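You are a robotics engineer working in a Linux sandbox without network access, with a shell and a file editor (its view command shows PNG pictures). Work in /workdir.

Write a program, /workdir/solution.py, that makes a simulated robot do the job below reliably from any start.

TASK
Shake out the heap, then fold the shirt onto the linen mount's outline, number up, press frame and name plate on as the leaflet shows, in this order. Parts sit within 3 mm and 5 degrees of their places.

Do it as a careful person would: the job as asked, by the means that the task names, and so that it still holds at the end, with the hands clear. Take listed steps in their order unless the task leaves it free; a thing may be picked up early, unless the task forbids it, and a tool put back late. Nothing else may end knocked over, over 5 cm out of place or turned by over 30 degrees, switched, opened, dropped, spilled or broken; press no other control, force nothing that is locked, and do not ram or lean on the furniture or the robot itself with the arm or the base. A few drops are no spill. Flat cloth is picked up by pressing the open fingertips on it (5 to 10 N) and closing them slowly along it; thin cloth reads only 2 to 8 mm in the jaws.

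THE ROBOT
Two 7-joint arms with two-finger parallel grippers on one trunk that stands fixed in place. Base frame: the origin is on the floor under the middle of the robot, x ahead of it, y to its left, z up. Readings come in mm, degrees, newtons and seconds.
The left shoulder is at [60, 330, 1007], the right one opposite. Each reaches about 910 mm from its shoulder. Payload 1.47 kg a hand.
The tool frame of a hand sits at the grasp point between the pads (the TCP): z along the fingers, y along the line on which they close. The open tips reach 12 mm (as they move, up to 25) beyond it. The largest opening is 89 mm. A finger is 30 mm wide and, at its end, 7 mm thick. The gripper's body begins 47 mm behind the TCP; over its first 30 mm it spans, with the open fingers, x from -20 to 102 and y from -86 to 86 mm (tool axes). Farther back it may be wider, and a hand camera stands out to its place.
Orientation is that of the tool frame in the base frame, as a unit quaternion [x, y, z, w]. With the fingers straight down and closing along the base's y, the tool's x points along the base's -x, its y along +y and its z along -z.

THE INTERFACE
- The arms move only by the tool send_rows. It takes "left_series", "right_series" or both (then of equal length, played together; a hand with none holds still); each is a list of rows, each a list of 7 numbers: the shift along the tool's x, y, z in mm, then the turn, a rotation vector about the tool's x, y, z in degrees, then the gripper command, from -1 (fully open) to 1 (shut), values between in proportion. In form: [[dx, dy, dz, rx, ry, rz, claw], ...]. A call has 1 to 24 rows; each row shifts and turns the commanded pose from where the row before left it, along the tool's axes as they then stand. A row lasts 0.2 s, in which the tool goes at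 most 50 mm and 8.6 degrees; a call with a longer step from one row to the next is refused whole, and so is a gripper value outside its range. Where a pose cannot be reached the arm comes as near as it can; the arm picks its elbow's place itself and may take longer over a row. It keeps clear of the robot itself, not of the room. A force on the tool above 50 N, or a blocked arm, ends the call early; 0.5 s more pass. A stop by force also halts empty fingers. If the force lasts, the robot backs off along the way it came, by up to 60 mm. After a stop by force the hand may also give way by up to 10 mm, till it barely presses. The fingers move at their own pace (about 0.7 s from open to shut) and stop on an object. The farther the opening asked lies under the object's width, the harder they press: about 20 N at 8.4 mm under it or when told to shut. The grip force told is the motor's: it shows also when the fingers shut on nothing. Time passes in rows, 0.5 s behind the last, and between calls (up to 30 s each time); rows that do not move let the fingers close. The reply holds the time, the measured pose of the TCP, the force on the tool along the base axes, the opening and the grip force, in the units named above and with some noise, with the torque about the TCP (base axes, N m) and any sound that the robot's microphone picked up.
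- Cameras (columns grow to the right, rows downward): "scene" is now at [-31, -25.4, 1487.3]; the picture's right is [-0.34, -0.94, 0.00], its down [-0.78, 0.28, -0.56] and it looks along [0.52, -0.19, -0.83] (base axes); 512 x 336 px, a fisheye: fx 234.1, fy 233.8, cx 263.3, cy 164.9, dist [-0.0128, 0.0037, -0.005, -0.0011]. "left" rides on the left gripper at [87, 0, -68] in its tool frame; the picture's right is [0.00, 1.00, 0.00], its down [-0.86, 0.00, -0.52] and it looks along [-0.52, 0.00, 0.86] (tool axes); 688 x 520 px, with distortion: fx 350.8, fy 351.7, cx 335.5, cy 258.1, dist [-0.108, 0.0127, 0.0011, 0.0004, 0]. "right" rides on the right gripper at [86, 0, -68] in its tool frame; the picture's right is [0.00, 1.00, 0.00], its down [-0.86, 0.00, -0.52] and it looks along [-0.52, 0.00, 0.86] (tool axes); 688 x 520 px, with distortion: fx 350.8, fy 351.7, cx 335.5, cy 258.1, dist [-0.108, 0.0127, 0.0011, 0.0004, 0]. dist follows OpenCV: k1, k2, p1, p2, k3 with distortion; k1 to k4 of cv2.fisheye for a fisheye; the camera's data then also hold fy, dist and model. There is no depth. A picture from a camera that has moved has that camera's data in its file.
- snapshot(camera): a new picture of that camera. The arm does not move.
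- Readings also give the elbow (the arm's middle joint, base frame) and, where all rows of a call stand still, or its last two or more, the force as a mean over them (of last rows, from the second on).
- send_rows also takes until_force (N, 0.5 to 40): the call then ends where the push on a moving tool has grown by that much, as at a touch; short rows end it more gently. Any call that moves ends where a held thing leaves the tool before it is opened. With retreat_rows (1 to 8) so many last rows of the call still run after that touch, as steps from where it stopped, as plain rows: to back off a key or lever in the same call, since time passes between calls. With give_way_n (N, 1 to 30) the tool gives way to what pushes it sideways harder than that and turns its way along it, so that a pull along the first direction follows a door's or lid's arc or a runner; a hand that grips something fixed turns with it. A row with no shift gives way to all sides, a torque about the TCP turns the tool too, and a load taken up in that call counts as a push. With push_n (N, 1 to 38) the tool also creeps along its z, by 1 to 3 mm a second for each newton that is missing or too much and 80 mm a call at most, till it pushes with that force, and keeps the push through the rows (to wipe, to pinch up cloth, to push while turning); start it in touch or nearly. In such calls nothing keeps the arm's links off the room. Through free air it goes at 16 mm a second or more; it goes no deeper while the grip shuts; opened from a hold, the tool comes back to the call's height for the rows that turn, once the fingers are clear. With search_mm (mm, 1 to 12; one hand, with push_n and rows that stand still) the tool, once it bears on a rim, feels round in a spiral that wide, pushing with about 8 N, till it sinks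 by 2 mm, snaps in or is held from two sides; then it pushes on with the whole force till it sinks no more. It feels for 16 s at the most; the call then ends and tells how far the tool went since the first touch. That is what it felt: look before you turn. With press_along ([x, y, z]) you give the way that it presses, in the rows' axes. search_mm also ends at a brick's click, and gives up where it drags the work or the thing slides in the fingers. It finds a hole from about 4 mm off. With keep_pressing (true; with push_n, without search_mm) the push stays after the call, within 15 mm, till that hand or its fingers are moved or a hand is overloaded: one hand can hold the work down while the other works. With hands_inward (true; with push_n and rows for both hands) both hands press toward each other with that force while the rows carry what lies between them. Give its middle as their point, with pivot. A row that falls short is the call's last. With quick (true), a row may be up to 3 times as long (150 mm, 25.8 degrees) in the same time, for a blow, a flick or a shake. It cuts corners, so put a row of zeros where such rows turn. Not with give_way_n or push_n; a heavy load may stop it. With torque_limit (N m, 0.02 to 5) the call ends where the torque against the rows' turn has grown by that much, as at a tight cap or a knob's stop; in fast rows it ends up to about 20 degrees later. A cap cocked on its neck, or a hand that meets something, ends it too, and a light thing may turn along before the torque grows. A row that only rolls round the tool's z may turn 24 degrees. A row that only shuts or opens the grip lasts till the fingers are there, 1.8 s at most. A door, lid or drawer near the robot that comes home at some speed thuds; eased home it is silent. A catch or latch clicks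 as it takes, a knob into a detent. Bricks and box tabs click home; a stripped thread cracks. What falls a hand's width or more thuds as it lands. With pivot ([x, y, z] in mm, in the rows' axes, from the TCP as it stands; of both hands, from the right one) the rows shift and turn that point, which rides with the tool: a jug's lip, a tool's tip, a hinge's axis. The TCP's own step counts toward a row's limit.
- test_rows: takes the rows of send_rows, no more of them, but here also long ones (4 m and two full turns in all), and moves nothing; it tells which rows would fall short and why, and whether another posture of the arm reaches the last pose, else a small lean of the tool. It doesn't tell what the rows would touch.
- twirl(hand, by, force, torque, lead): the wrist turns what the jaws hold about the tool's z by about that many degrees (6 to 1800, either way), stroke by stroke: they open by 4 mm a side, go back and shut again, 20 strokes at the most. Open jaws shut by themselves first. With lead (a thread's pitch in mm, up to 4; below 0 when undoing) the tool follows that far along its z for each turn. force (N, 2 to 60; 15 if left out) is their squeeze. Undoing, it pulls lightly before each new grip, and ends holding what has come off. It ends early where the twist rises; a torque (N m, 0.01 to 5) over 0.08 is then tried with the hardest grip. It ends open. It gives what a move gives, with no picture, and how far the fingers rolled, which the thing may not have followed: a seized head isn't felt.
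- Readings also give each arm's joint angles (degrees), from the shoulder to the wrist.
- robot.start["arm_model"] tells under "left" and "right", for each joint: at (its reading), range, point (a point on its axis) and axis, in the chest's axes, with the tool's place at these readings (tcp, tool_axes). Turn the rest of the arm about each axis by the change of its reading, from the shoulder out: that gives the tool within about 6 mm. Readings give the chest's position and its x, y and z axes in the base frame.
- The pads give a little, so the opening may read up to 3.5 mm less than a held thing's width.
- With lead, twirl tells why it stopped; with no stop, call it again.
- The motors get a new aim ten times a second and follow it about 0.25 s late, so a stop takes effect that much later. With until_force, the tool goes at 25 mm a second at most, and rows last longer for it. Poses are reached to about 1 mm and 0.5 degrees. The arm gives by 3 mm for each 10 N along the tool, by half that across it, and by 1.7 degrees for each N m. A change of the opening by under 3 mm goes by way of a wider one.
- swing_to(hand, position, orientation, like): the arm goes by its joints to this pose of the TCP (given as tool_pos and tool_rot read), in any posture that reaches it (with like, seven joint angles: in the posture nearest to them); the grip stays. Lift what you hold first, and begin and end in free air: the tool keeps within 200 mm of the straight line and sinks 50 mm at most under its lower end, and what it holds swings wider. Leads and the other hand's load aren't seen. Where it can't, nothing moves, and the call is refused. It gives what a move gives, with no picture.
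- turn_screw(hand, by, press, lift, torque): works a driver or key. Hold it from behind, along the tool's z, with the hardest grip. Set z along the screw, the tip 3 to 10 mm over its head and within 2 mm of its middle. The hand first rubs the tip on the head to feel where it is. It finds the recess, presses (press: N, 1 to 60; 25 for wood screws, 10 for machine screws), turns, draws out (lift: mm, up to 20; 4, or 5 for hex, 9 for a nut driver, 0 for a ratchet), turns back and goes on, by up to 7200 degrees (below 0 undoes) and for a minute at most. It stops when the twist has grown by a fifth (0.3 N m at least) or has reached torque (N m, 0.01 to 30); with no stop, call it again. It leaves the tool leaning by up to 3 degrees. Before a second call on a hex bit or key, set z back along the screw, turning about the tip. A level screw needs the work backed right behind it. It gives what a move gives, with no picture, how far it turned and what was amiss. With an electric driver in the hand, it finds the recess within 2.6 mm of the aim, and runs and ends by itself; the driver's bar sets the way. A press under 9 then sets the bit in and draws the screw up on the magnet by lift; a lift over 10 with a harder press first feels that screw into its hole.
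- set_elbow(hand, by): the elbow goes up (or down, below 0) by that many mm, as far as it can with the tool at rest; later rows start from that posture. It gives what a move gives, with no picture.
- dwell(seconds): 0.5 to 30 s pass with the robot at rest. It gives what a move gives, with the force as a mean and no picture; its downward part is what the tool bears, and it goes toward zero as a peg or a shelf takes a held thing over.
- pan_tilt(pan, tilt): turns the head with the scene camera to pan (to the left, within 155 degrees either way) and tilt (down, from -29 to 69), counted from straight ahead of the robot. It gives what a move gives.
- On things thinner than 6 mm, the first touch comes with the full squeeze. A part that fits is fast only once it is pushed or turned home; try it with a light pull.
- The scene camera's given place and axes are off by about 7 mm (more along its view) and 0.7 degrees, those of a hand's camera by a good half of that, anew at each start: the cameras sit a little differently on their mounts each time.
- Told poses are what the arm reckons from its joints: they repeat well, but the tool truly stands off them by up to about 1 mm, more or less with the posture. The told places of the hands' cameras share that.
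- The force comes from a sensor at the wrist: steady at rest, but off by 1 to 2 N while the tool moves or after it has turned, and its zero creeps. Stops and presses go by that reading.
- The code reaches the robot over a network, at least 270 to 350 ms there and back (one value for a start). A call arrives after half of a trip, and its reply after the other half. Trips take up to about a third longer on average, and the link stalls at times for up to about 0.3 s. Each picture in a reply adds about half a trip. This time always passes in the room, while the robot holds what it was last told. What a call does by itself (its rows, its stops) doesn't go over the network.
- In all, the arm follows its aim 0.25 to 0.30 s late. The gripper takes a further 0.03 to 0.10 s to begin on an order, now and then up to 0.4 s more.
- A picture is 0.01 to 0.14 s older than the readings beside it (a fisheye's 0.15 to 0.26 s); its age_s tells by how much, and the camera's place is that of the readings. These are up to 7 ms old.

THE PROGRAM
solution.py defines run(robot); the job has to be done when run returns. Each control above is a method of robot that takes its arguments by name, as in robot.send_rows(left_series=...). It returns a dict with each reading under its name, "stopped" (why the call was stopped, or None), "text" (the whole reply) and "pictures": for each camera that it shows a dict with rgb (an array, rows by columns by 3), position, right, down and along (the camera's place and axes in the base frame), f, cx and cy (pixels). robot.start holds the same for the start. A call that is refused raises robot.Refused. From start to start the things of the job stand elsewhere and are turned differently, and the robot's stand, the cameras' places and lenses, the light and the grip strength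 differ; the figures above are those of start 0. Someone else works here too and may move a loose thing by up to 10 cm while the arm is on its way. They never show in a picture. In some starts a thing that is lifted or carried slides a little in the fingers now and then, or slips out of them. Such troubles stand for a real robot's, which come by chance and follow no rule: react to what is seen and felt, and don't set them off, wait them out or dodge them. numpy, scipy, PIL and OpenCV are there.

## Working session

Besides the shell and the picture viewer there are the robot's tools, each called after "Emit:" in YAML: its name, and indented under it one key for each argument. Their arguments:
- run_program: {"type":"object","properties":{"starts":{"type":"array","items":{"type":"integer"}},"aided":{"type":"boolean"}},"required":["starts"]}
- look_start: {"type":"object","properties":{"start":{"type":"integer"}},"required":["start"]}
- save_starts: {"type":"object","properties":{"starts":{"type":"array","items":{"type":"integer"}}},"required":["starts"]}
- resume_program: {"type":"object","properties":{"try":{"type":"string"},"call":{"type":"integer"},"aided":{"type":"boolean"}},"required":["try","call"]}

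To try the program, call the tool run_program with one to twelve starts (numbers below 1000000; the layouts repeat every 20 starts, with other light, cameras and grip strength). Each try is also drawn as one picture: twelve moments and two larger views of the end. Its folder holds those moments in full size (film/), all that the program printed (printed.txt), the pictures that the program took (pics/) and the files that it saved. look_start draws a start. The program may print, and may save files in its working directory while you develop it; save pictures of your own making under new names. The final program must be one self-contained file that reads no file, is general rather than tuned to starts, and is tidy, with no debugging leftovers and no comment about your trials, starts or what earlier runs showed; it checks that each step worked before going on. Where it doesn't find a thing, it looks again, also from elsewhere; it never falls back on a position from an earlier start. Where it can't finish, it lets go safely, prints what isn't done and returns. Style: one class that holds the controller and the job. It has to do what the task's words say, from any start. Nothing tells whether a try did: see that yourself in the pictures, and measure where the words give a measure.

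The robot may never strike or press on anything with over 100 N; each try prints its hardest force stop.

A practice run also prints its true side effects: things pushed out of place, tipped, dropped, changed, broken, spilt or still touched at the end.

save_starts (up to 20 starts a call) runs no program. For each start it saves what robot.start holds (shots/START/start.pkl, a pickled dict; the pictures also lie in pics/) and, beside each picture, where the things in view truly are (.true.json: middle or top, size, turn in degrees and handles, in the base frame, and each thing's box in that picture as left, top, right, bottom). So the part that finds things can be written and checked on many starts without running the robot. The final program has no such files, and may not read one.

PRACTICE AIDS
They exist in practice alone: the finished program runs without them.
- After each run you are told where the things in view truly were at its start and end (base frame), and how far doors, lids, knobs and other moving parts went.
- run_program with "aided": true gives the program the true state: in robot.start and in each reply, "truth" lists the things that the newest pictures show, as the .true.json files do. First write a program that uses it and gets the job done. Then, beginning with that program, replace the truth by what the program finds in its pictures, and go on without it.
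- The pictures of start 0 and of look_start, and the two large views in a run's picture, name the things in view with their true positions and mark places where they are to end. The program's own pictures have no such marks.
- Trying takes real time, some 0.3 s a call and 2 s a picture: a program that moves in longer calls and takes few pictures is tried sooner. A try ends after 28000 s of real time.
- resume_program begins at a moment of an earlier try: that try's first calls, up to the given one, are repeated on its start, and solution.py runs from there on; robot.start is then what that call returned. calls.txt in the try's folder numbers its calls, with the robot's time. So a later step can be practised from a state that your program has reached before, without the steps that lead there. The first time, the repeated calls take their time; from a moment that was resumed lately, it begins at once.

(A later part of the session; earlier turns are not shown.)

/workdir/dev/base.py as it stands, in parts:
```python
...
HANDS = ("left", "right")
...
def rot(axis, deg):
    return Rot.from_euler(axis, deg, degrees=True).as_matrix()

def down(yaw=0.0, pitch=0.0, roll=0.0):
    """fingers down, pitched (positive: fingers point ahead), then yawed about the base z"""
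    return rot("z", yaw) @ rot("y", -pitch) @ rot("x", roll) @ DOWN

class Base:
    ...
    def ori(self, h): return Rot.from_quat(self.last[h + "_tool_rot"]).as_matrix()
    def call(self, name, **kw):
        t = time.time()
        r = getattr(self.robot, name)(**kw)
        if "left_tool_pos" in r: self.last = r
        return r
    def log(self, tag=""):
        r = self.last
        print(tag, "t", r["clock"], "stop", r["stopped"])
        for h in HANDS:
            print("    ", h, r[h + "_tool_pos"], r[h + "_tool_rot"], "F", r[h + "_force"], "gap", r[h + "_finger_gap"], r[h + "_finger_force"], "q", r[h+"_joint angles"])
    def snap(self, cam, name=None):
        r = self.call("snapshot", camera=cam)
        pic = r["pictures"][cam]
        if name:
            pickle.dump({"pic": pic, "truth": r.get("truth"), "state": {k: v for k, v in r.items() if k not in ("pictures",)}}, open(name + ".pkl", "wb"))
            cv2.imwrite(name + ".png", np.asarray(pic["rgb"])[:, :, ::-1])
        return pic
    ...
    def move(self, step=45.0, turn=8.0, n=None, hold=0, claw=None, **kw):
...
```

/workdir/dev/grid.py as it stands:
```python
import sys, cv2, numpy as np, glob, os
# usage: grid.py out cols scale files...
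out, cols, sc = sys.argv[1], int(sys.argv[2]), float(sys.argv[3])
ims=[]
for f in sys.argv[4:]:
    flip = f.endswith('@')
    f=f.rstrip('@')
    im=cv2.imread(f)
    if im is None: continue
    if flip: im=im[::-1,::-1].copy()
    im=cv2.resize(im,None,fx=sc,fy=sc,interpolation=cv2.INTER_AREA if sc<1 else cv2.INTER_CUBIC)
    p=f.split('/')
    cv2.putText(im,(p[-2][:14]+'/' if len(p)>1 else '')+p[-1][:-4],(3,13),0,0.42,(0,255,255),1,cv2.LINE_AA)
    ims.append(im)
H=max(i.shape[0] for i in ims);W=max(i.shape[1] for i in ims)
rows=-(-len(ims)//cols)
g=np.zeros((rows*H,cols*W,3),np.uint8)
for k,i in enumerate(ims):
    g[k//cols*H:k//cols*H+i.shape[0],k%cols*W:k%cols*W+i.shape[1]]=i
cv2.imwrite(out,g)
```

View /tmp/a.png

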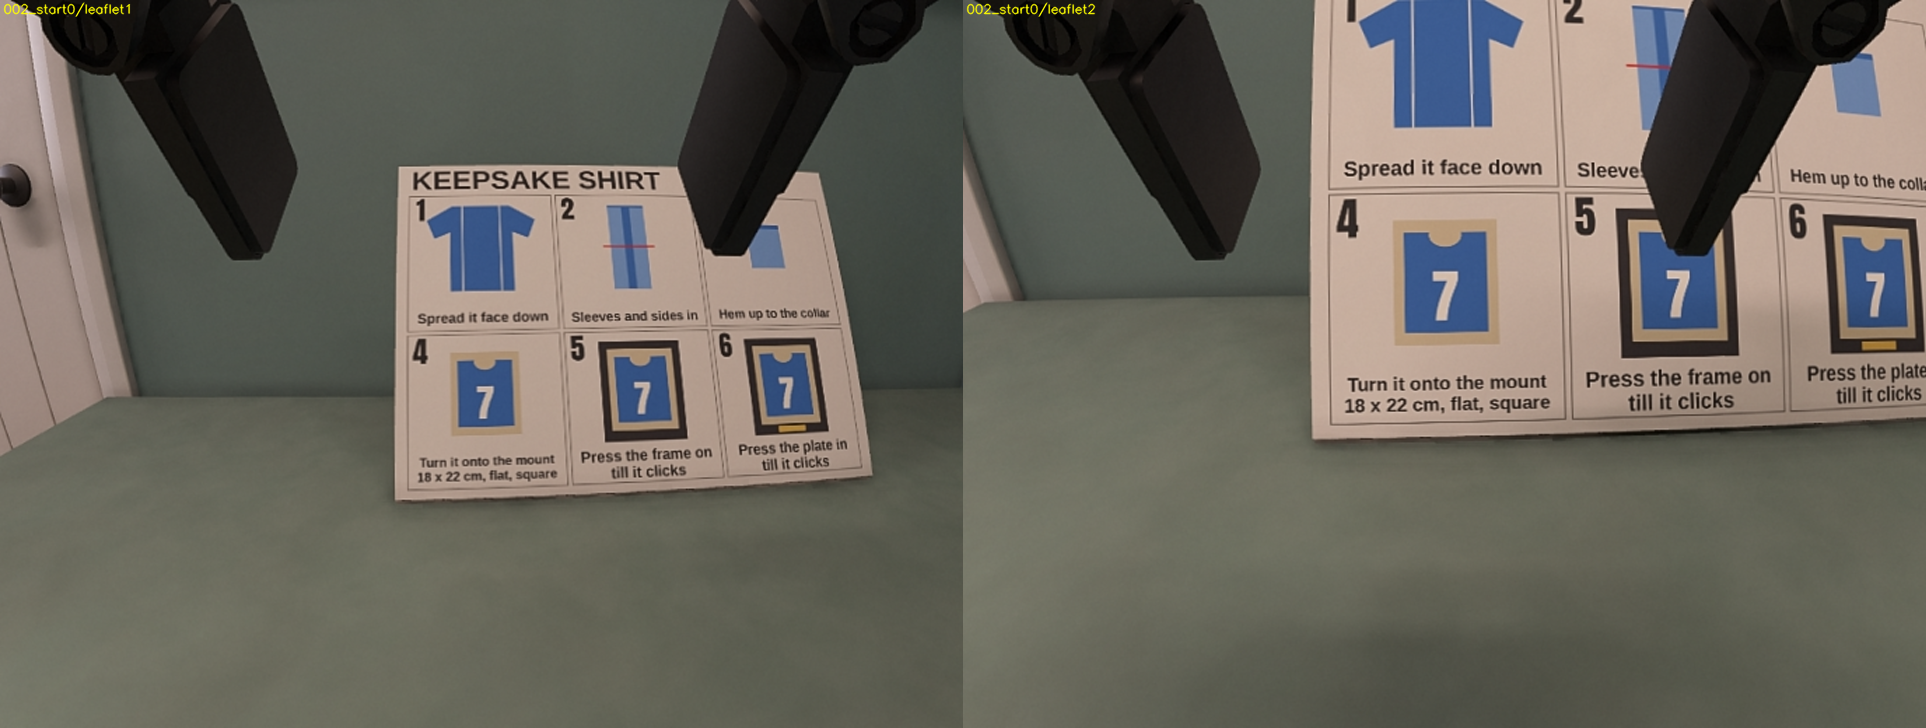

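View /tmp/b.png

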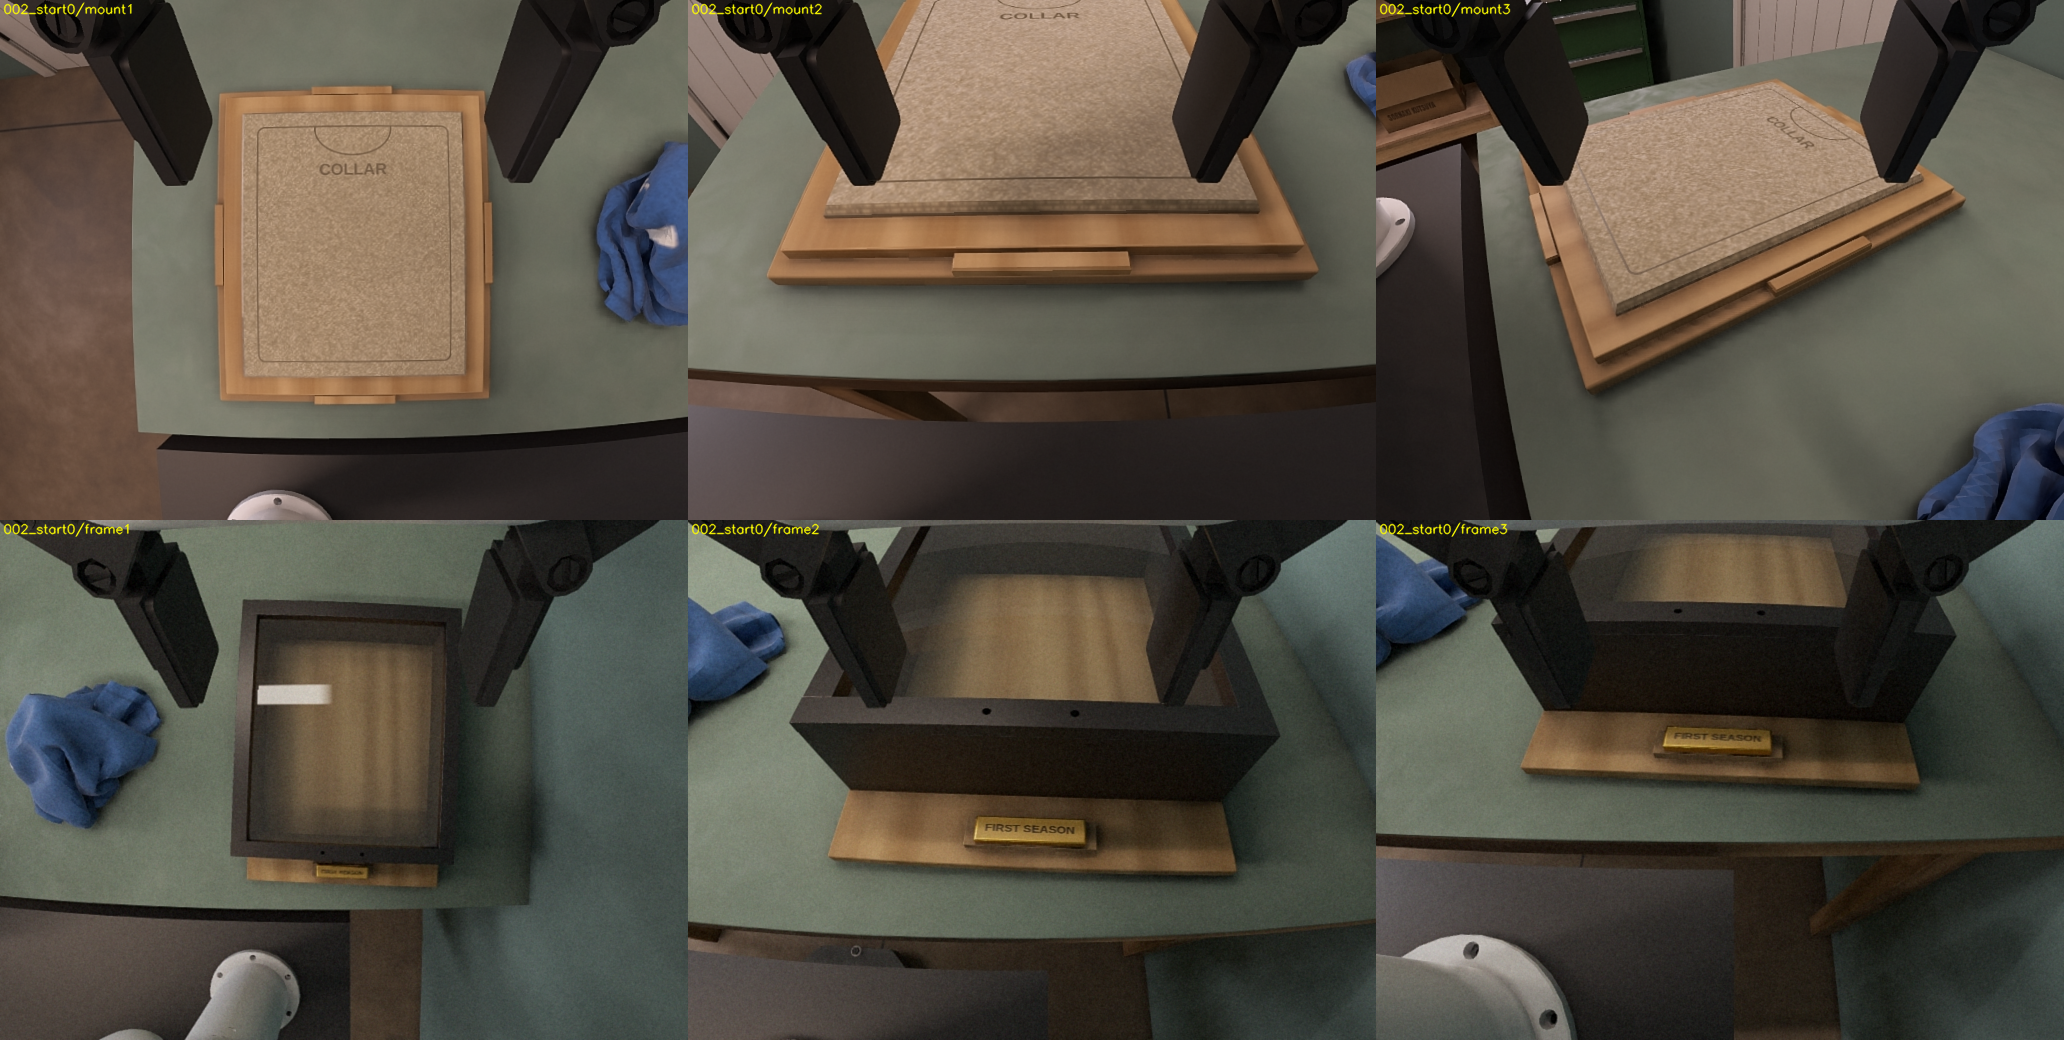

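```bash
cd /workdir
cat > dev/e2.py <<'EOF'
def shirt(r):
    for t in r.get("truth") or []:
        if "shirt" in t["name"] and "own_corners" in t: return {k: t[k] for k in ("own_corners", "neck", "lies_open", "top_z")}
def run(robot):
    b = Base(robot)
    T0=time.time()
    def S(cam, name):
        b.snap(cam, name); print(name, round(time.time()-T0), b.last["clock"], shirt(b.last))
    r = b.call("pan_tilt", pan=-8, tilt=40)
    r = b.call("swing_to", hand="left", position=[400,-90,950], orientation=list(map(float,Rot.from_matrix(down(180)).as_quat())))
    b.log()
    r = b.call("test_rows", left_series=[[0,0,200,0,0,0,-1],[0,0,-600,0,0,0,-1]])
    print(r["text"])
    b.move(left=([400,-90,790], None), claw=-0.3)
    b.log()
    b.move(left=(None, None), claw=1, n=4)
    b.log()
    S("scene","s0")
    b.move(left=([400,-90,1100], None))
    b.log()
    S("scene","s1")
    b.move(left=([450,-90,1330], down(180,-60)), step=30)
    b.log()
    S("scene","s2")
    r = b.call("swing_to", hand="right", position=[400,-380,1000], orientation=list(map(float,Rot.from_matrix(down(90,70)).as_quat())))
    b.log()
    S("right","r2")
    R=b.ori("left")
    rows=[]
    for k in range(3):
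        rows += [[*map(float,R.T@[0,0,-110]),0,0,0,1],[*map(float,R.T@[0,0,110]),0,0,0,1]]
    t=time.time()
    r=b.call("send_rows", left_series=rows, quick=True); print(time.time()-t)
    b.log()
    S("scene","s3"); S("right","r3")
    t=time.time()
    b.call("dwell", seconds=3); print(time.time()-t)
    S("scene","s4"); S("right","r4"); S("left","l4")
EOF
cat dev/base.py dev/e2.py > solution.py
```

```text
(no output)
```

Emit:
run_program:
  starts: [0,2]
  aided: true

```text
start 0: the program ran to its end; ended at 29 s after 19 calls; force stops 0; side effects: shirt tee is still touched; picture: runs/003_start0/film.png
truly, at the start (base frame, mm): blue team shirt middle [399.0, -93.0, 770.0], its own corners (two of the hem, then the upper outer ends) [[329.0, -101.0, 742.0], [383.0, -95.0, 741.0], [435.0, -195.0, 741.0], [339.0, -18.0, 741.0]], the middle of its top edge [484.0, -119.0, 744.0], 20% lying open; glazed box frame middle [412.0, -461.0, 787.0], turned -92.0 degrees; name plate middle [238.0, -453.0, 757.0], turned -92.0 degrees; linen mount middle [380.0, 249.0, 759.0], turned -90.0 degrees; mounting pad middle [380.0, 249.0, 749.0], turned -90.0 degrees; box frame board middle [381.0, -460.0, 748.0], turned -92.0 degrees
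truly, at the end (base frame, mm): blue team shirt middle [484.0, -84.0, 1238.0], its own corners (two of the hem, then the upper outer ends) [[473.0, -127.0, 1156.0], [486.0, -97.0, 1219.0], [536.0, -120.0, 1206.0], [435.0, -49.0, 1038.0]], the middle of its top edge [533.0, -92.0, 1158.0], 11% lying open; glazed box frame middle [412.0, -461.0, 787.0], turned -92.0 degrees; box frame board middle [381.0, -460.0, 748.0], turned -92.0 degrees
]
s1 126 13.8 {'own_corners': [[351.0, -120.0, 941.0], [373.0, -89.0, 988.0], [450.0, -129.0, 932.0], [306.0, -93.0, 834.0]], 'neck': [483.0, -72.0, 942.0], 'lies_open': 0.12, 'top_z': 1116.0}
 t 16.8 stop None
     left [451.3, -89.4, 1329.6] [0.867, 0.004, 0.498, 0.001] F [-0.7, -1.0, -1.0] gap 8.3 20.4 q [96.8, 1.7, -32.9, 79.5, -53.5, 73.0, 68.6]
     right [84.6, -622.7, 1005.2] [0.0, 1.0, 0.0, 0.0] F [0.1, 0.1, -0.1] gap 89.0 0.1 q [-81.9, -36.7, -2.7, 142.9, -1.7, 73.8, 96.4]
s2 164 16.8 {'own_corners': [[477.0, -123.0, 1162.0], [498.0, -94.0, 1225.0], [567.0, -158.0, 1235.0], [450.0, -39.0, 1046.0]], 'neck': [587.0, -103.0, 1203.0], 'lies_open': 0.13, 'top_z': 1376.0}
 t 19.6 stop None
     left [451.2, -89.0, 1329.4] [0.867, 0.004, 0.498, 0.001] F [-0.3, -0.8, -1.0] gap 8.3 20.1 q [96.8, 1.6, -32.9, 79.5, -53.4, 73.0, 68.6]
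     right [400.4, -380.2, 999.5] [0.58, -0.58, -0.405, -0.404] F [0.5, 0.0, -0.7] gap 89.0 0.2 q [-47.8, 4.9, 6.4, 123.7, 46.6, 105.4, 37.7]
r2 194 19.6 {'own_corners': [[476.0, -124.0, 1161.0], [499.0, -93.0, 1225.0], [561.0, -159.0, 1234.0], [432.0, -38.0, 1046.0]], 'neck': [581.0, -100.0, 1194.0], 'lies_open': 0.13, 'top_z': 1376.0}
27.071962118148804
 t 22.3 stop None
     left [450.3, -89.9, 1330.2] [0.866, 0.002, 0.5, 0.001] F [-0.8, -1.5, -1.9] gap 8.3 19.9 q [89.8, 1.4, -25.4, 79.7, -54.2, 73.2, 68.8]
     right [399.9, -380.5, 999.8] [-0.579, 0.58, 0.404, 0.405] F [0.4, -0.2, -0.7] gap 89.0 0.0 q [-47.8, 4.7, 6.3, 123.9, 46.6, 105.4, 37.7]
s3 231 22.3 {'own_corners': [[475.0, -122.0, 1156.0], [486.0, -94.0, 1219.0], [552.0, -114.0, 1208.0], [429.0, -38.0, 1041.0]], 'neck': [537.0, -89.0, 1161.0], 'lies_open': 0.12, 'top_z': 1375.0}
r3 240 22.3 {'own_corners': [[475.0, -122.0, 1156.0], [486.0, -94.0, 1219.0], [552.0, -114.0, 1208.0], [429.0, -38.0, 1041.0]], 'neck': [537.0, -89.0, 1161.0], 'lies_open': 0.12, 'top_z': 1375.0}
45.6000554561615
s4 289 27.2 {'own_corners': [[473.0, -127.0, 1156.0], [486.0, -97.0, 1219.0], [536.0, -120.0, 1206.0], [435.0, -50.0, 1038.0]], 'neck': [533.0, -92.0, 1158.0], 'lies_open': 0.11, 'top_z': 1374.0}
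r4 294 27.2 {'own_corners': [[473.0, -127.0, 1156.0], [486.0, -97.0, 1219.0], [536.0, -120.0, 1206.0], [435.0, -50.0, 1038.0]], 'neck': [533.0, -92.0, 1158.0], 'lies_open': 0.11, 'top_z': 1374.0}
l4 300 27.2 {'own_corners': [[473.0, -127.0, 1156.0], [486.0, -97.0, 1219.0], [536.0, -120.0, 1206.0], [435.0, -50.0, 1038.0]], 'neck': [533.0, -92.0, 1158.0], 'lies_open': 0.11, 'top_z': 1374.0}

start 2: the program ran to its end; ended at 30 s after 19 calls; force stops 0; side effects: shirt tee is still touched; picture: runs/003_start2/film.png
truly, at the start (base frame, mm): blue team shirt middle [382.0, -118.0, 770.0], its own corners (two of the hem, then the upper outer ends) [[452.0, -111.0, 742.0], [397.0, -117.0, 741.0], [345.0, -17.0, 741.0], [441.0, -194.0, 741.0]], the middle of its top edge [296.0, -92.0, 744.0], 20% lying open; glazed box frame middle [424.0, -459.0, 787.0], turned -92.0 degrees; name plate middle [250.0, -451.0, 757.0], turned -92.0 degrees; linen mount middle [380.0, 249.0, 759.0], turned -90.0 degrees; mounting pad middle [380.0, 249.0, 749.0], turned -90.0 degrees
truly, at the end (base frame, mm): blue team shirt middle [475.0, -102.0, 1209.0], its own corners (two of the hem, then the upper outer ends) [[525.0, -32.0, 1266.0], [518.0, -87.0, 1272.0], [446.0, -43.0, 1042.0], [509.0, -163.0, 1111.0]], the middle of its top edge [531.0, -59.0, 1076.0], 11% lying open; glazed box frame middle [424.0, -459.0, 787.0], turned -92.0 degrees; box frame board middle [392.0, -457.0, 748.0], turned -92.0 degrees
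, 83.9, 96.6]
s1 119 13.8 {'own_corners': [[457.0, -46.0, 992.0], [411.0, -77.0, 1013.0], [367.0, -17.0, 854.0], [503.0, -124.0, 858.0]], 'neck': [376.0, -92.0, 825.0], 'lies_open': 0.14, 'top_z': 1120.0}
 t 16.8 stop None
     left [450.0, -91.1, 1329.6] [0.866, 0.001, 0.5, 0.0] F [0.2, 0.0, -0.8] gap 8.1 21.2 q [98.6, 1.9, -34.6, 79.4, -53.6, 73.0, 68.6]
     right [78.3, -622.9, 1066.9] [0.0, 1.0, 0.001, 0.0] F [-0.3, -0.1, -0.2] gap 88.9 0.1 q [-80.1, -36.4, -4.4, 132.5, -2.7, 83.9, 96.6]
s2 153 16.8 {'own_corners': [[539.0, -28.0, 1287.0], [513.0, -80.0, 1278.0], [440.0, -33.0, 1049.0], [578.0, -160.0, 1138.0]], 'neck': [547.0, -53.0, 1088.0], 'lies_open': 0.13, 'top_z': 1356.0}
 t 20.3 stop None
     left [450.0, -91.0, 1329.1] [0.867, 0.001, 0.499, 0.0] F [0.5, 0.0, -0.8] gap 8.1 21.5 q [98.5, 1.9, -34.6, 79.4, -53.5, 73.0, 68.5]
     right [400.6, -379.9, 999.9] [-0.579, 0.581, 0.404, 0.404] F [-1.3, -0.6, 1.0] gap 88.9 0.0 q [-47.1, 4.8, 5.7, 123.8, 46.7, 105.4, 37.9]
r2 188 20.3 {'own_corners': [[539.0, -29.0, 1286.0], [513.0, -80.0, 1277.0], [434.0, -34.0, 1048.0], [574.0, -149.0, 1133.0]], 'neck': [540.0, -52.0, 1086.0], 'lies_open': 0.13, 'top_z': 1355.0}
32.68185782432556
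 t 23.7 stop None
     left [450.4, -91.1, 1327.5] [0.866, 0.0, 0.501, -0.001] F [0.6, 0.0, -0.7] gap 8.1 20.9 q [104.4, 1.9, -40.5, 79.9, -53.6, 72.7, 68.6]
     right [400.7, -379.9, 999.9] [-0.579, 0.581, 0.404, 0.404] F [-1.0, -0.7, 0.9] gap 88.9 0.1 q [-47.1, 4.8, 5.7, 123.8, 46.7, 105.3, 37.9]
s3 228 23.7 {'own_corners': [[524.0, -32.0, 1266.0], [518.0, -87.0, 1272.0], [444.0, -46.0, 1041.0], [509.0, -163.0, 1112.0]], 'neck': [533.0, -59.0, 1077.0], 'lies_open': 0.11, 'top_z': 1354.0}
r3 235 23.7 {'own_corners': [[524.0, -32.0, 1266.0], [518.0, -87.0, 1272.0], [444.0, -46.0, 1041.0], [509.0, -163.0, 1112.0]], 'neck': [533.0, -59.0, 1077.0], 'lies_open': 0.11, 'top_z': 1354.0}
37.489025354385376
s4 277 28.5 {'own_corners': [[525.0, -32.0, 1266.0], [518.0, -87.0, 1272.0], [446.0, -42.0, 1042.0], [509.0, -163.0, 1111.0]], 'neck': [531.0, -58.0, 1076.0], 'lies_open': 0.12, 'top_z': 1354.0}
r4 282 28.5 {'own_corners': [[525.0, -32.0, 1266.0], [518.0, -87.0, 1272.0], [446.0, -42.0, 1042.0], [509.0, -163.0, 1111.0]], 'neck': [531.0, -58.0, 1076.0], 'lies_open': 0.12, 'top_z': 1354.0}
l4 288 28.5 {'own_corners': [[525.0, -32.0, 1266.0], [518.0, -87.0, 1272.0], [446.0, -42.0, 1042.0], [509.0, -163.0, 1111.0]], 'neck': [531.0, -58.0, 1076.0], 'lies_open': 0.12, 'top_z': 1354.0}
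```

```bash
cd /workdir; ls -l --time-style=full-iso runs/*/s[04].png; cat runs/003*/printed.txt
```

```text
-rw-r--r-- 1 agent agent 228672 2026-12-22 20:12:19.282991251 +0000 runs/003_start0/s0.png
-rw-r--r-- 1 agent agent 233853 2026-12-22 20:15:47.966981879 +0000 runs/003_start0/s4.png
-rw-r--r-- 1 agent agent 268586 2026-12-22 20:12:12.438991558 +0000 runs/003_start2/s0.png
-rw-r--r-- 1 agent agent 271698 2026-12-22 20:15:33.970982508 +0000 runs/003_start2/s4.png
 t 6.1 stop None
     left [400.3, -89.5, 950.0] [1.0, 0.0, 0.001, 0.001] F [-0.6, -0.8, 0.0] gap 89.0 0.1 q [84.9, 17.4, -38.4, 101.9, 11.9, 64.6, 42.7]
     right [84.5, -622.7, 1005.3] [0.0, 1.0, 0.0, 0.0] F [-0.2, 0.0, -0.3] gap 89.0 0.1 q [-81.9, -36.7, -2.7, 142.9, -1.7, 73.8, 96.4]
left hand would fall short: row 2 (row 2: the arm is stretched; short by 137.0 mm and 0.0 degrees; no clear posture reaches the last pose from here)
 t 8.1 stop None
     left [399.7, -89.7, 791.3] [1.0, 0.0, 0.0, 0.001] F [-1.0, -0.4, 1.8] gap 57.9 0.0 q [80.5, 31.4, -31.9, 110.9, 23.4, 44.1, 35.2]
     right [84.5, -622.6, 1005.3] [0.0, 1.0, 0.0, 0.0] F [0.1, -0.1, 0.1] gap 89.0 0.1 q [-81.9, -36.7, -2.7, 142.9, -1.7, 73.8, 96.4]
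 t 11.0 stop None
     left [398.9, -90.2, 790.2] [1.0, -0.002, 0.002, 0.0] F [-1.2, -0.8, 2.0] gap 9.0 19.5 q [80.6, 31.4, -31.9, 111.1, 23.1, 43.8, 35.4]
     right [84.5, -622.7, 1005.3] [0.0, 1.0, 0.0, 0.0] F [0.1, -0.1, -0.1] gap 89.0 0.1 q [-81.9, -36.7, -2.7, 142.9, -1.7, 73.8, 96.4]
s0 81 11.0 {'own_corners': [[328.0, -101.0, 742.0], [379.0, -96.0, 741.0], [434.0, -193.0, 741.0], [339.0, -18.0, 741.0]], 'neck': [487.0, -120.0, 745.0], 'lies_open': 0.2, 'top_z': 808.0}
 t 13.8 stop None
     left [401.0, -90.1, 1100.3] [1.0, -0.002, 0.002, -0.001] F [-0.6, -0.1, -0.3] gap 8.3 20.2 q [81.5, 16.5, -38.0, 77.9, 9.8, 89.0, 44.3]
     right [84.5, -622.6, 1005.2] [0.0, 1.0, 0.0, 0.0] F [0.1, -0.2, 0.1] gap 89.0 0.0 q [-81.9, -36.7, -2.7, 142.9, -1.7, 73.8, 96.4]
s1 126 13.8 {'own_corners': [[351.0, -120.0, 941.0], [373.0, -89.0, 988.0], [450.0, -129.0, 932.0], [306.0, -93.0, 834.0]], 'neck': [483.0, -72.0, 942.0], 'lies_open': 0.12, 'top_z': 1116.0}
 t 16.8 stop None
     left [451.3, -89.4, 1329.6] [0.867, 0.004, 0.498, 0.001] F [-0.7, -1.0, -1.0] gap 8.3 20.4 q [96.8, 1.7, -32.9, 79.5, -53.5, 73.0, 68.6]
     right [84.6, -622.7, 1005.2] [0.0, 1.0, 0.0, 0.0] F [0.1, 0.1, -0.1] gap 89.0 0.1 q [-81.9, -36.7, -2.7, 142.9, -1.7, 73.8, 96.4]
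s2 164 16.8 {'own_corners': [[477.0, -123.0, 1162.0], [498.0, -94.0, 1225.0], [567.0, -158.0, 1235.0], [450.0, -39.0, 1046.0]], 'neck': [587.0, -103.0, 1203.0], 'lies_open': 0.13, 'top_z': 1376.0}
 t 19.6 stop None
     left [451.2, -89.0, 1329.4] [0.867, 0.004, 0.498, 0.001] F [-0.3, -0.8, -1.0] gap 8.3 20.1 q [96.8, 1.6, -32.9, 79.5, -53.4, 73.0, 68.6]
     right [400.4, -380.2, 999.5] [0.58, -0.58, -0.405, -0.404] F [0.5, 0.0, -0.7] gap 89.0 0.2 q [-47.8, 4.9, 6.4, 123.7, 46.6, 105.4, 37.7]
r2 194 19.6 {'own_corners': [[476.0, -124.0, 1161.0], [499.0, -93.0, 1225.0], [561.0, -159.0, 1234.0], [432.0, -38.0, 1046.0]], 'neck': [581.0, -100.0, 1194.0], 'lies_open': 0.13, 'top_z': 1376.0}
27.071962118148804
 t 22.3 stop None
     left [450.3, -89.9, 1330.2] [0.866, 0.002, 0.5, 0.001] F [-0.8, -1.5, -1.9] gap 8.3 19.9 q [89.8, 1.4, -25.4, 79.7, -54.2, 73.2, 68.8]
     right [399.9, -380.5, 999.8] [-0.579, 0.58, 0.404, 0.405] F [0.4, -0.2, -0.7] gap 89.0 0.0 q [-47.8, 4.7, 6.3, 123.9, 46.6, 105.4, 37.7]
s3 231 22.3 {'own_corners': [[475.0, -122.0, 1156.0], [486.0, -94.0, 1219.0], [552.0, -114.0, 1208.0], [429.0, -38.0, 1041.0]], 'neck': [537.0, -89.0, 1161.0], 'lies_open': 0.12, 'top_z': 1375.0}
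r3 240 22.3 {'own_corners': [[475.0, -122.0, 1156.0], [486.0, -94.0, 1219.0], [552.0, -114.0, 1208.0], [429.0, -38.0, 1041.0]], 'neck': [537.0, -89.0, 1161.0], 'lies_open': 0.12, 'top_z': 1375.0}
45.6000554561615
s4 289 27.2 {'own_corners': [[473.0, -127.0, 1156.0], [486.0, -97.0, 1219.0], [536.0, -120.0, 1206.0], [435.0, -50.0, 1038.0]], 'neck': [533.0, -92.0, 1158.0], 'lies_open': 0.11, 'top_z': 1374.0}
r4 294 27.2 {'own_corners': [[473.0, -127.0, 1156.0], [486.0, -97.0, 1219.0], [536.0, -120.0, 1206.0], [435.0, -50.0, 1038.0]], 'neck': [533.0, -92.0, 1158.0], 'lies_open': 0.11, 'top_z': 1374.0}
l4 300 27.2 {'own_corners': [[473.0, -127.0, 1156.0], [486.0, -97.0, 1219.0], [536.0, -120.0, 1206.0], [435.0, -50.0, 1038.0]], 'neck': [533.0, -92.0, 1158.0], 'lies_open': 0.11, 'top_z': 1374.0}
 t 6.0 stop None
     left [399.8, -89.8, 949.8] [1.0, 0.0, -0.003, 0.0] F [0.3, 0.0, -0.3] gap 88.9 0.2 q [85.8, 17.9, -39.6, 101.5, 12.7, 65.1, 42.2]
     right [78.2, -622.9, 1066.9] [0.0, 1.0, 0.001, 0.0] F [-0.3, 0.1, -0.1] gap 88.9 0.0 q [-80.1, -36.4, -4.4, 132.5, -2.7, 83.9, 96.6]
left hand would fall short: row 2 (row 2: the arm is stretched; short by 137.0 mm and 0.0 degrees; no clear posture reaches the last pose from here)
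 t 8.0 stop None
     left [401.6, -90.2, 791.0] [1.0, 0.0, 0.0, -0.001] F [0.3, 0.0, 0.7] gap 58.0 0.5 q [81.1, 32.0, -32.8, 110.4, 24.0, 44.6, 34.7]
     right [78.2, -622.9, 1067.0] [0.0, 1.0, 0.001, 0.0] F [0.0, 0.2, -0.3] gap 88.9 0.2 q [-80.1, -36.4, -4.4, 132.5, -2.7, 83.9, 96.6]
 t 10.9 stop None
     left [401.2, -89.7, 790.7] [1.0, 0.0, 0.0, 0.001] F [0.3, 0.2, 0.8] gap 8.3 21.4 q [81.0, 31.8, -32.7, 110.7, 24.1, 44.4, 34.6]
     right [78.3, -622.9, 1066.9] [0.0, 1.0, 0.001, 0.0] F [0.1, 0.1, -0.3] gap 88.9 0.1 q [-80.1, -36.4, -4.4, 132.5, -2.7, 83.9, 96.6]
s0 75 10.9 {'own_corners': [[453.0, -110.0, 742.0], [394.0, -112.0, 741.0], [348.0, -18.0, 741.0], [441.0, -194.0, 741.0]], 'neck': [293.0, -92.0, 744.0], 'lies_open': 0.2, 'top_z': 820.0}
 t 13.8 stop None
     left [399.3, -90.7, 1100.3] [1.0, 0.0, 0.0, 0.001] F [0.7, 0.1, -0.7] gap 8.1 21.2 q [82.6, 16.6, -39.3, 77.9, 10.5, 89.0, 44.3]
     right [78.3, -622.8, 1066.9] [0.0, 1.0, 0.001, 0.0] F [0.0, 0.4, -0.1] gap 88.9 0.1 q [-80.1, -36.4, -4.4, 132.5, -2.7, 83.9, 96.6]
s1 119 13.8 {'own_corners': [[457.0, -46.0, 992.0], [411.0, -77.0, 1013.0], [367.0, -17.0, 854.0], [503.0, -124.0, 858.0]], 'neck': [376.0, -92.0, 825.0], 'lies_open': 0.14, 'top_z': 1120.0}
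 t 16.8 stop None
     left [450.0, -91.1, 1329.6] [0.866, 0.001, 0.5, 0.0] F [0.2, 0.0, -0.8] gap 8.1 21.2 q [98.6, 1.9, -34.6, 79.4, -53.6, 73.0, 68.6]
     right [78.3, -622.9, 1066.9] [0.0, 1.0, 0.001, 0.0] F [-0.3, -0.1, -0.2] gap 88.9 0.1 q [-80.1, -36.4, -4.4, 132.5, -2.7, 83.9, 96.6]
s2 153 16.8 {'own_corners': [[539.0, -28.0, 1287.0], [513.0, -80.0, 1278.0], [440.0, -33.0, 1049.0], [578.0, -160.0, 1138.0]], 'neck': [547.0, -53.0, 1088.0], 'lies_open': 0.13, 'top_z': 1356.0}
 t 20.3 stop None
     left [450.0, -91.0, 1329.1] [0.867, 0.001, 0.499, 0.0] F [0.5, 0.0, -0.8] gap 8.1 21.5 q [98.5, 1.9, -34.6, 79.4, -53.5, 73.0, 68.5]
     right [400.6, -379.9, 999.9] [-0.579, 0.581, 0.404, 0.404] F [-1.3, -0.6, 1.0] gap 88.9 0.0 q [-47.1, 4.8, 5.7, 123.8, 46.7, 105.4, 37.9]
r2 188 20.3 {'own_corners': [[539.0, -29.0, 1286.0], [513.0, -80.0, 1277.0], [434.0, -34.0, 1048.0], [574.0, -149.0, 1133.0]], 'neck': [540.0, -52.0, 1086.0], 'lies_open': 0.13, 'top_z': 1355.0}
32.68185782432556
 t 23.7 stop None
     left [450.4, -91.1, 1327.5] [0.866, 0.0, 0.501, -0.001] F [0.6, 0.0, -0.7] gap 8.1 20.9 q [104.4, 1.9, -40.5, 79.9, -53.6, 72.7, 68.6]
     right [400.7, -379.9, 999.9] [-0.579, 0.581, 0.404, 0.404] F [-1.0, -0.7, 0.9] gap 88.9 0.1 q [-47.1, 4.8, 5.7, 123.8, 46.7, 105.3, 37.9]
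s3 228 23.7 {'own_corners': [[524.0, -32.0, 1266.0], [518.0, -87.0, 1272.0], [444.0, -46.0, 1041.0], [509.0, -163.0, 1112.0]], 'neck': [533.0, -59.0, 1077.0], 'lies_open': 0.11, 'top_z': 1354.0}
r3 235 23.7 {'own_corners': [[524.0, -32.0, 1266.0], [518.0, -87.0, 1272.0], [444.0, -46.0, 1041.0], [509.0, -163.0, 1112.0]], 'neck': [533.0, -59.0, 1077.0], 'lies_open': 0.11, 'top_z': 1354.0}
37.489025354385376
s4 277 28.5 {'own_corners': [[525.0, -32.0, 1266.0], [518.0, -87.0, 1272.0], [446.0, -42.0, 1042.0], [509.0, -163.0, 1111.0]], 'neck': [531.0, -58.0, 1076.0], 'lies_open': 0.12, 'top_z': 1354.0}
r4 282 28.5 {'own_corners': [[525.0, -32.0, 1266.0], [518.0, -87.0, 1272.0], [446.0, -42.0, 1042.0], [509.0, -163.0, 1111.0]], 'neck': [531.0, -58.0, 1076.0], 'lies_open': 0.12, 'top_z': 1354.0}
l4 288 28.5 {'own_corners': [[525.0, -32.0, 1266.0], [518.0, -87.0, 1272.0], [446.0, -42.0, 1042.0], [509.0, -163.0, 1111.0]], 'neck': [531.0, -58.0, 1076.0], 'lies_open': 0.12, 'top_z': 1354.0}
```

```bash
cd /workdir
python3 dev/grid.py /tmp/a.png 3 1 runs/003_start0/{s4,r2,r4}.png runs/003_start2/{s4,r2,r4}.png
```

```text
(no output)
```

View /tmp/a.png

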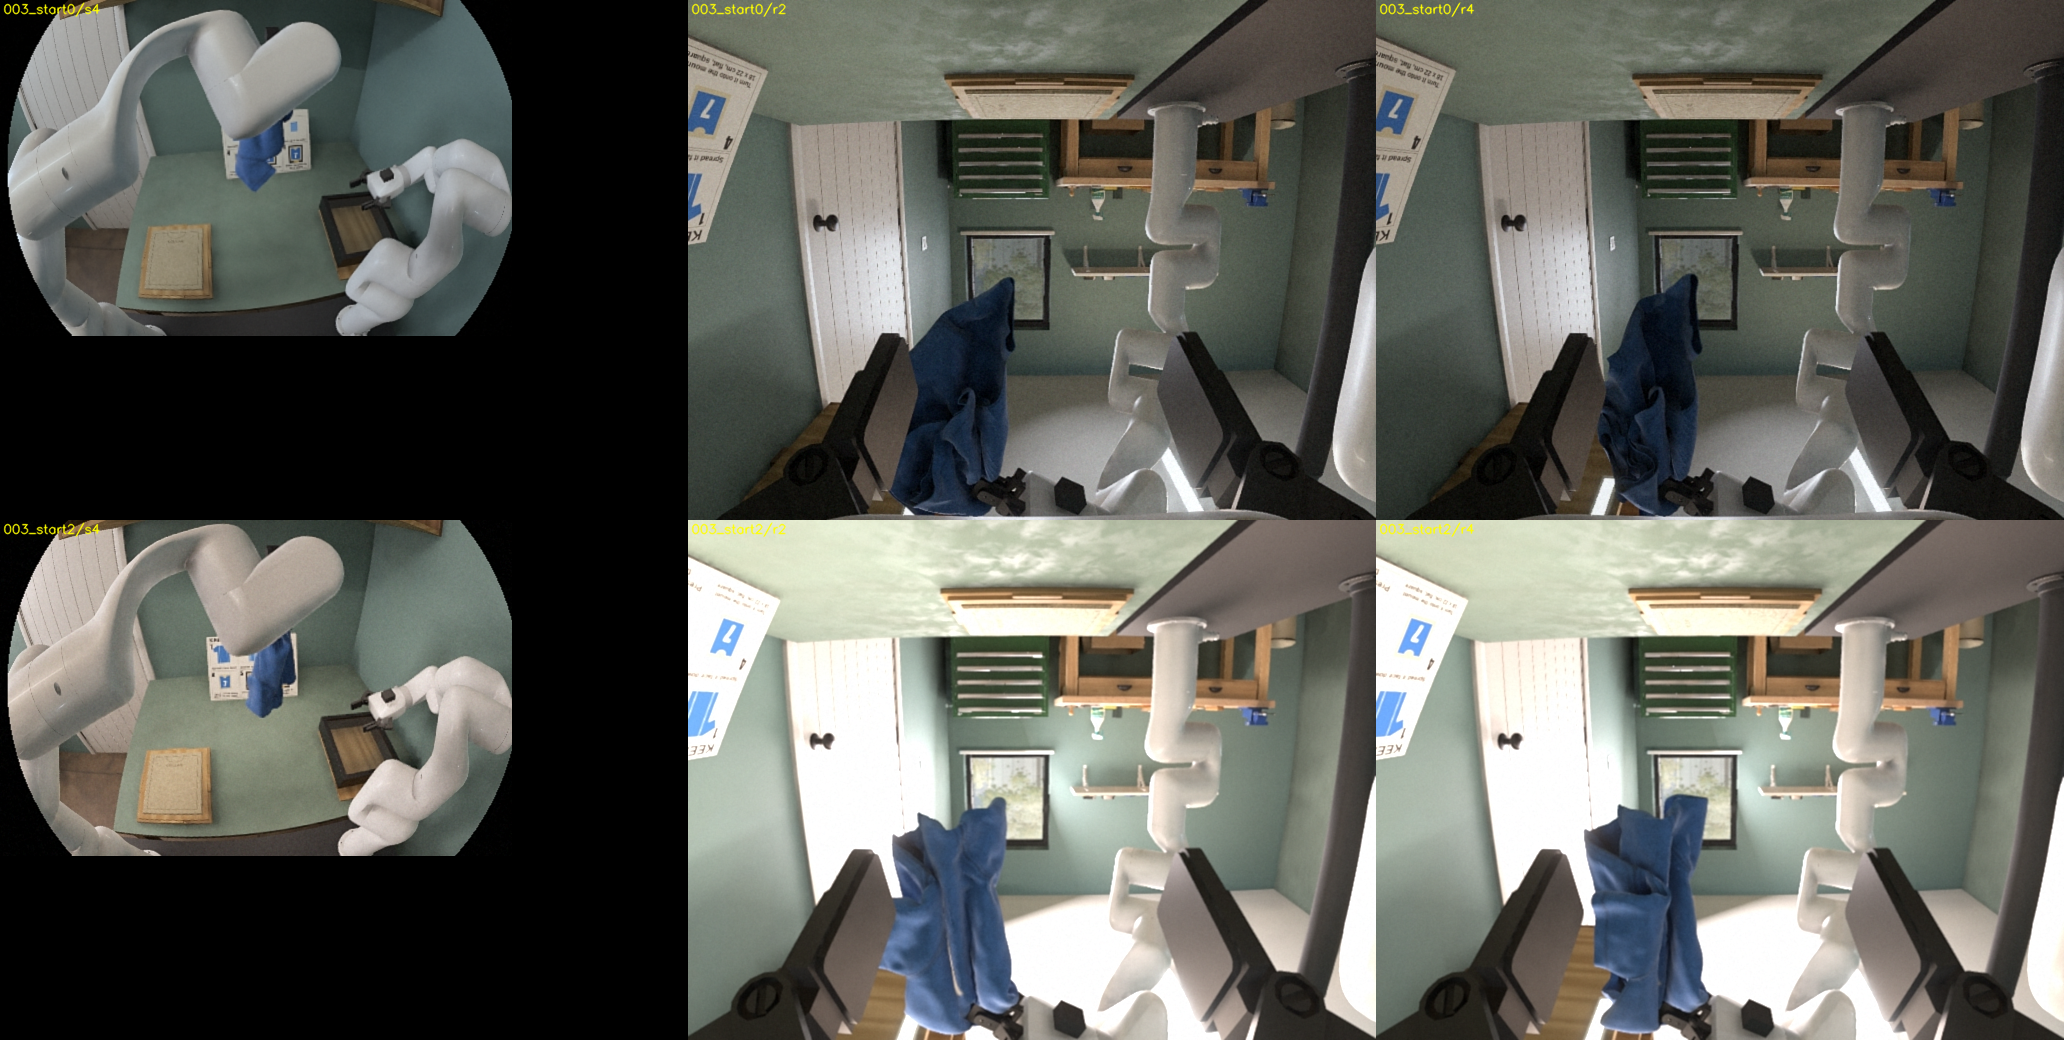

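```bash
cd /workdir; cat > dev/kin.py <<'EOF'
import numpy as np, pickle
from scipy.spatial.transform import Rotation as Rot
class Kin:
    def __init__(self, start, h):
        m = start["arm_model"][h]
        self.c = np.array(start["chest position"]); A = np.array(start["chest axes"]).T
        self.at = np.array(m["at"]); self.rng = np.array(m["range"])
        self.pt = np.array(m["point"]) @ A.T + self.c; self.ax = np.array(m["axis"]) @ A.T
        self.ax /= np.linalg.norm(self.ax, axis=1)[:, None]
        self.tcp = A @ m["tcp"] + self.c; self.R = A @ np.array(m["tool_axes"]).T
    def fk(self, q, full=False):
        Rs = Rot.from_rotvec(self.ax * np.radians(q - self.at)[:, None]).as_matrix()
        R, t = np.eye(3), np.zeros(3); P, A = [], []
        for i in range(7):
            P.append(R @ self.pt[i] + t); A.append(R @ self.ax[i])
            t = t + R @ (self.pt[i] - Rs[i] @ self.pt[i]); R = R @ Rs[i]
        p, Q = R @ self.tcp + t, R @ self.R
        return (p, Q, np.array(P), np.array(A)) if full else (p, Q)
    def ik(self, p, Q, q0, iters=60, rest=None):
        q = np.array(q0, float)
        for k in range(iters):
            a, B, P, A = self.fk(q, True)
            e = np.r_[(p - a) / 300, Rot.from_matrix(Q @ B.T).as_rotvec()]
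            if np.abs(e).max() < 1e-3 and k > 3: break
            J = np.vstack([np.cross(A, a - P).T / 300, A.T])
            Ji = J.T @ np.linalg.inv(J @ J.T + 2e-3 * np.eye(6))
            dq = Ji @ e
            if rest is not None and k < iters - 15:
                dq += (np.eye(7) - Ji @ J) @ np.radians(rest - q) * 0.1
            dq *= min(1, 0.3 / max(np.abs(dq).max(), 1e-9))
            q = np.clip(q + np.degrees(dq), self.rng[:, 0] + 1, self.rng[:, 1] - 1)
        a, B = self.fk(q)
        return q, np.linalg.norm(p - a), np.degrees(Rot.from_matrix(Q @ B.T).magnitude())
EOF
cat > /tmp/k.py <<'EOF'
import sys; sys.path.insert(0,'/workdir/dev')
from kin import *; from base import *
np.set_printoptions(precision=1,suppress=True,linewidth=150)
st=pickle.load(open('/workdir/shots/0/start.pkl','rb'))
for h in HANDS:
    K=Kin(st,h); p,Q,P,A=K.fk(np.zeros(7),True); print(h,p,'\n',Q,'\n',np.hstack([P,A]))
K=Kin(st,'left')
print(K.fk(np.array([96.8, 1.7, -32.9, 79.5, -53.5, 73.0, 68.6])))
# max horizontal reach at table level for outward tilts
for tilt in (0,15,30,45):
  for yaw in (0,90,180,270):
    best=None;lo=None
    q=np.array([0,20,0,110,0,50,yaw-180.]) 
    for r in range(400,950,10):
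        Q=rot('y',-tilt)@down(yaw)
        q,e,ea=K.ik(np.array([60+r,330,752]),Q,q)
        if e<2 and ea<1: best=r;qq=q
    print(tilt,yaw,best,qq)
EOF
python3 /tmp/k.py
```

```text
left [ -41.3  329.9 1889.2] 
 [[-1.  0. -0.]
 [-0. -1. -0.]
 [-0. -0.  1.]] 
 [[  59.8  330.  1006.9    0.     0.    -1. ]
 [  59.8  330.  1006.9   -0.     1.     0. ]
 [  59.8  330.  1299.9    0.    -0.    -1. ]
 [ 112.2  330.1 1299.9   -0.     1.     0. ]
 [  34.6  330.  1642.4    0.     0.    -1. ]
 [  34.6  330.  1642.4   -0.     1.    -0. ]
 [ -41.3  329.9 1739.4    0.     0.    -1. ]]
right [ -40.8 -330.1 1889.3] 
 [[-1.  0.  0.]
 [-0. -1. -0.]
 [ 0. -0.  1.]] 
 [[  60.  -330.  1006.9    0.     0.     1. ]
 [  60.  -330.  1006.9   -0.     1.     0. ]
 [  60.1 -330.  1299.9    0.    -0.     1. ]
 [ 112.5 -330.  1299.9   -0.     1.     0. ]
 [  35.1 -330.  1642.5    0.    -0.     1. ]
 [  35.1 -330.  1642.5   -0.     1.     0. ]
 [ -40.9 -330.1 1739.5    0.    -0.     1. ]]
(array([ 451. ,  -89.3, 1329. ]), array([[ 0.5,  0. ,  0.9],
       [ 0. , -1. ,  0. ],
       [ 0.9,  0. , -0.5]]))
0 0 720 [  -6.5   74.5   20.3   35.9  -20.6   71.7 -174. ]
0 90 720 [  0.   73.2   0.   36.6  -0.   70.3 -90. ]
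0 180 720 [ 0.  73.2  0.  36.5 -0.  70.3  0. ]
0 270 720 [ 0.  73.2  0.  36.5 -0.  70.3 90. ]
15 0 780 [  -5.8   76.5   17.2   36.4  -19.7   53.8 -174. ]
15 90 780 [  0.   75.4   0.   37.   -0.   52.5 -90. ]
15 180 780 [ 0.  75.5  0.  36.9 -0.  52.6  0. ]
15 270 780 [ 0.  75.5 -0.  37.   0.  52.6 90. ]
30 0 830 [  -4.4   81.7   13.9   33.2  -18.3   36.1 -174. ]
30 90 830 [  0.   80.9  -0.   33.9   0.   35.1 -90. ]
30 180 830 [ 0.  81.  -0.  33.8  0.  35.2 -0. ]
30 270 830 [ 0.  81.  -0.  33.9  0.  35.2 90. ]
45 0 860 [  -2.7   86.4    7.3   33.1  -13.2   15.9 -174. ]
45 90 860 [  0.   86.   -0.   33.6   0.1  15.4 -90. ]
45 180 860 [ 0.  86.1 -0.  33.5  0.1 15.4 -0. ]
45 270 860 [ 0.  86.1 -0.  33.6  0.1 15.4 90. ]
```

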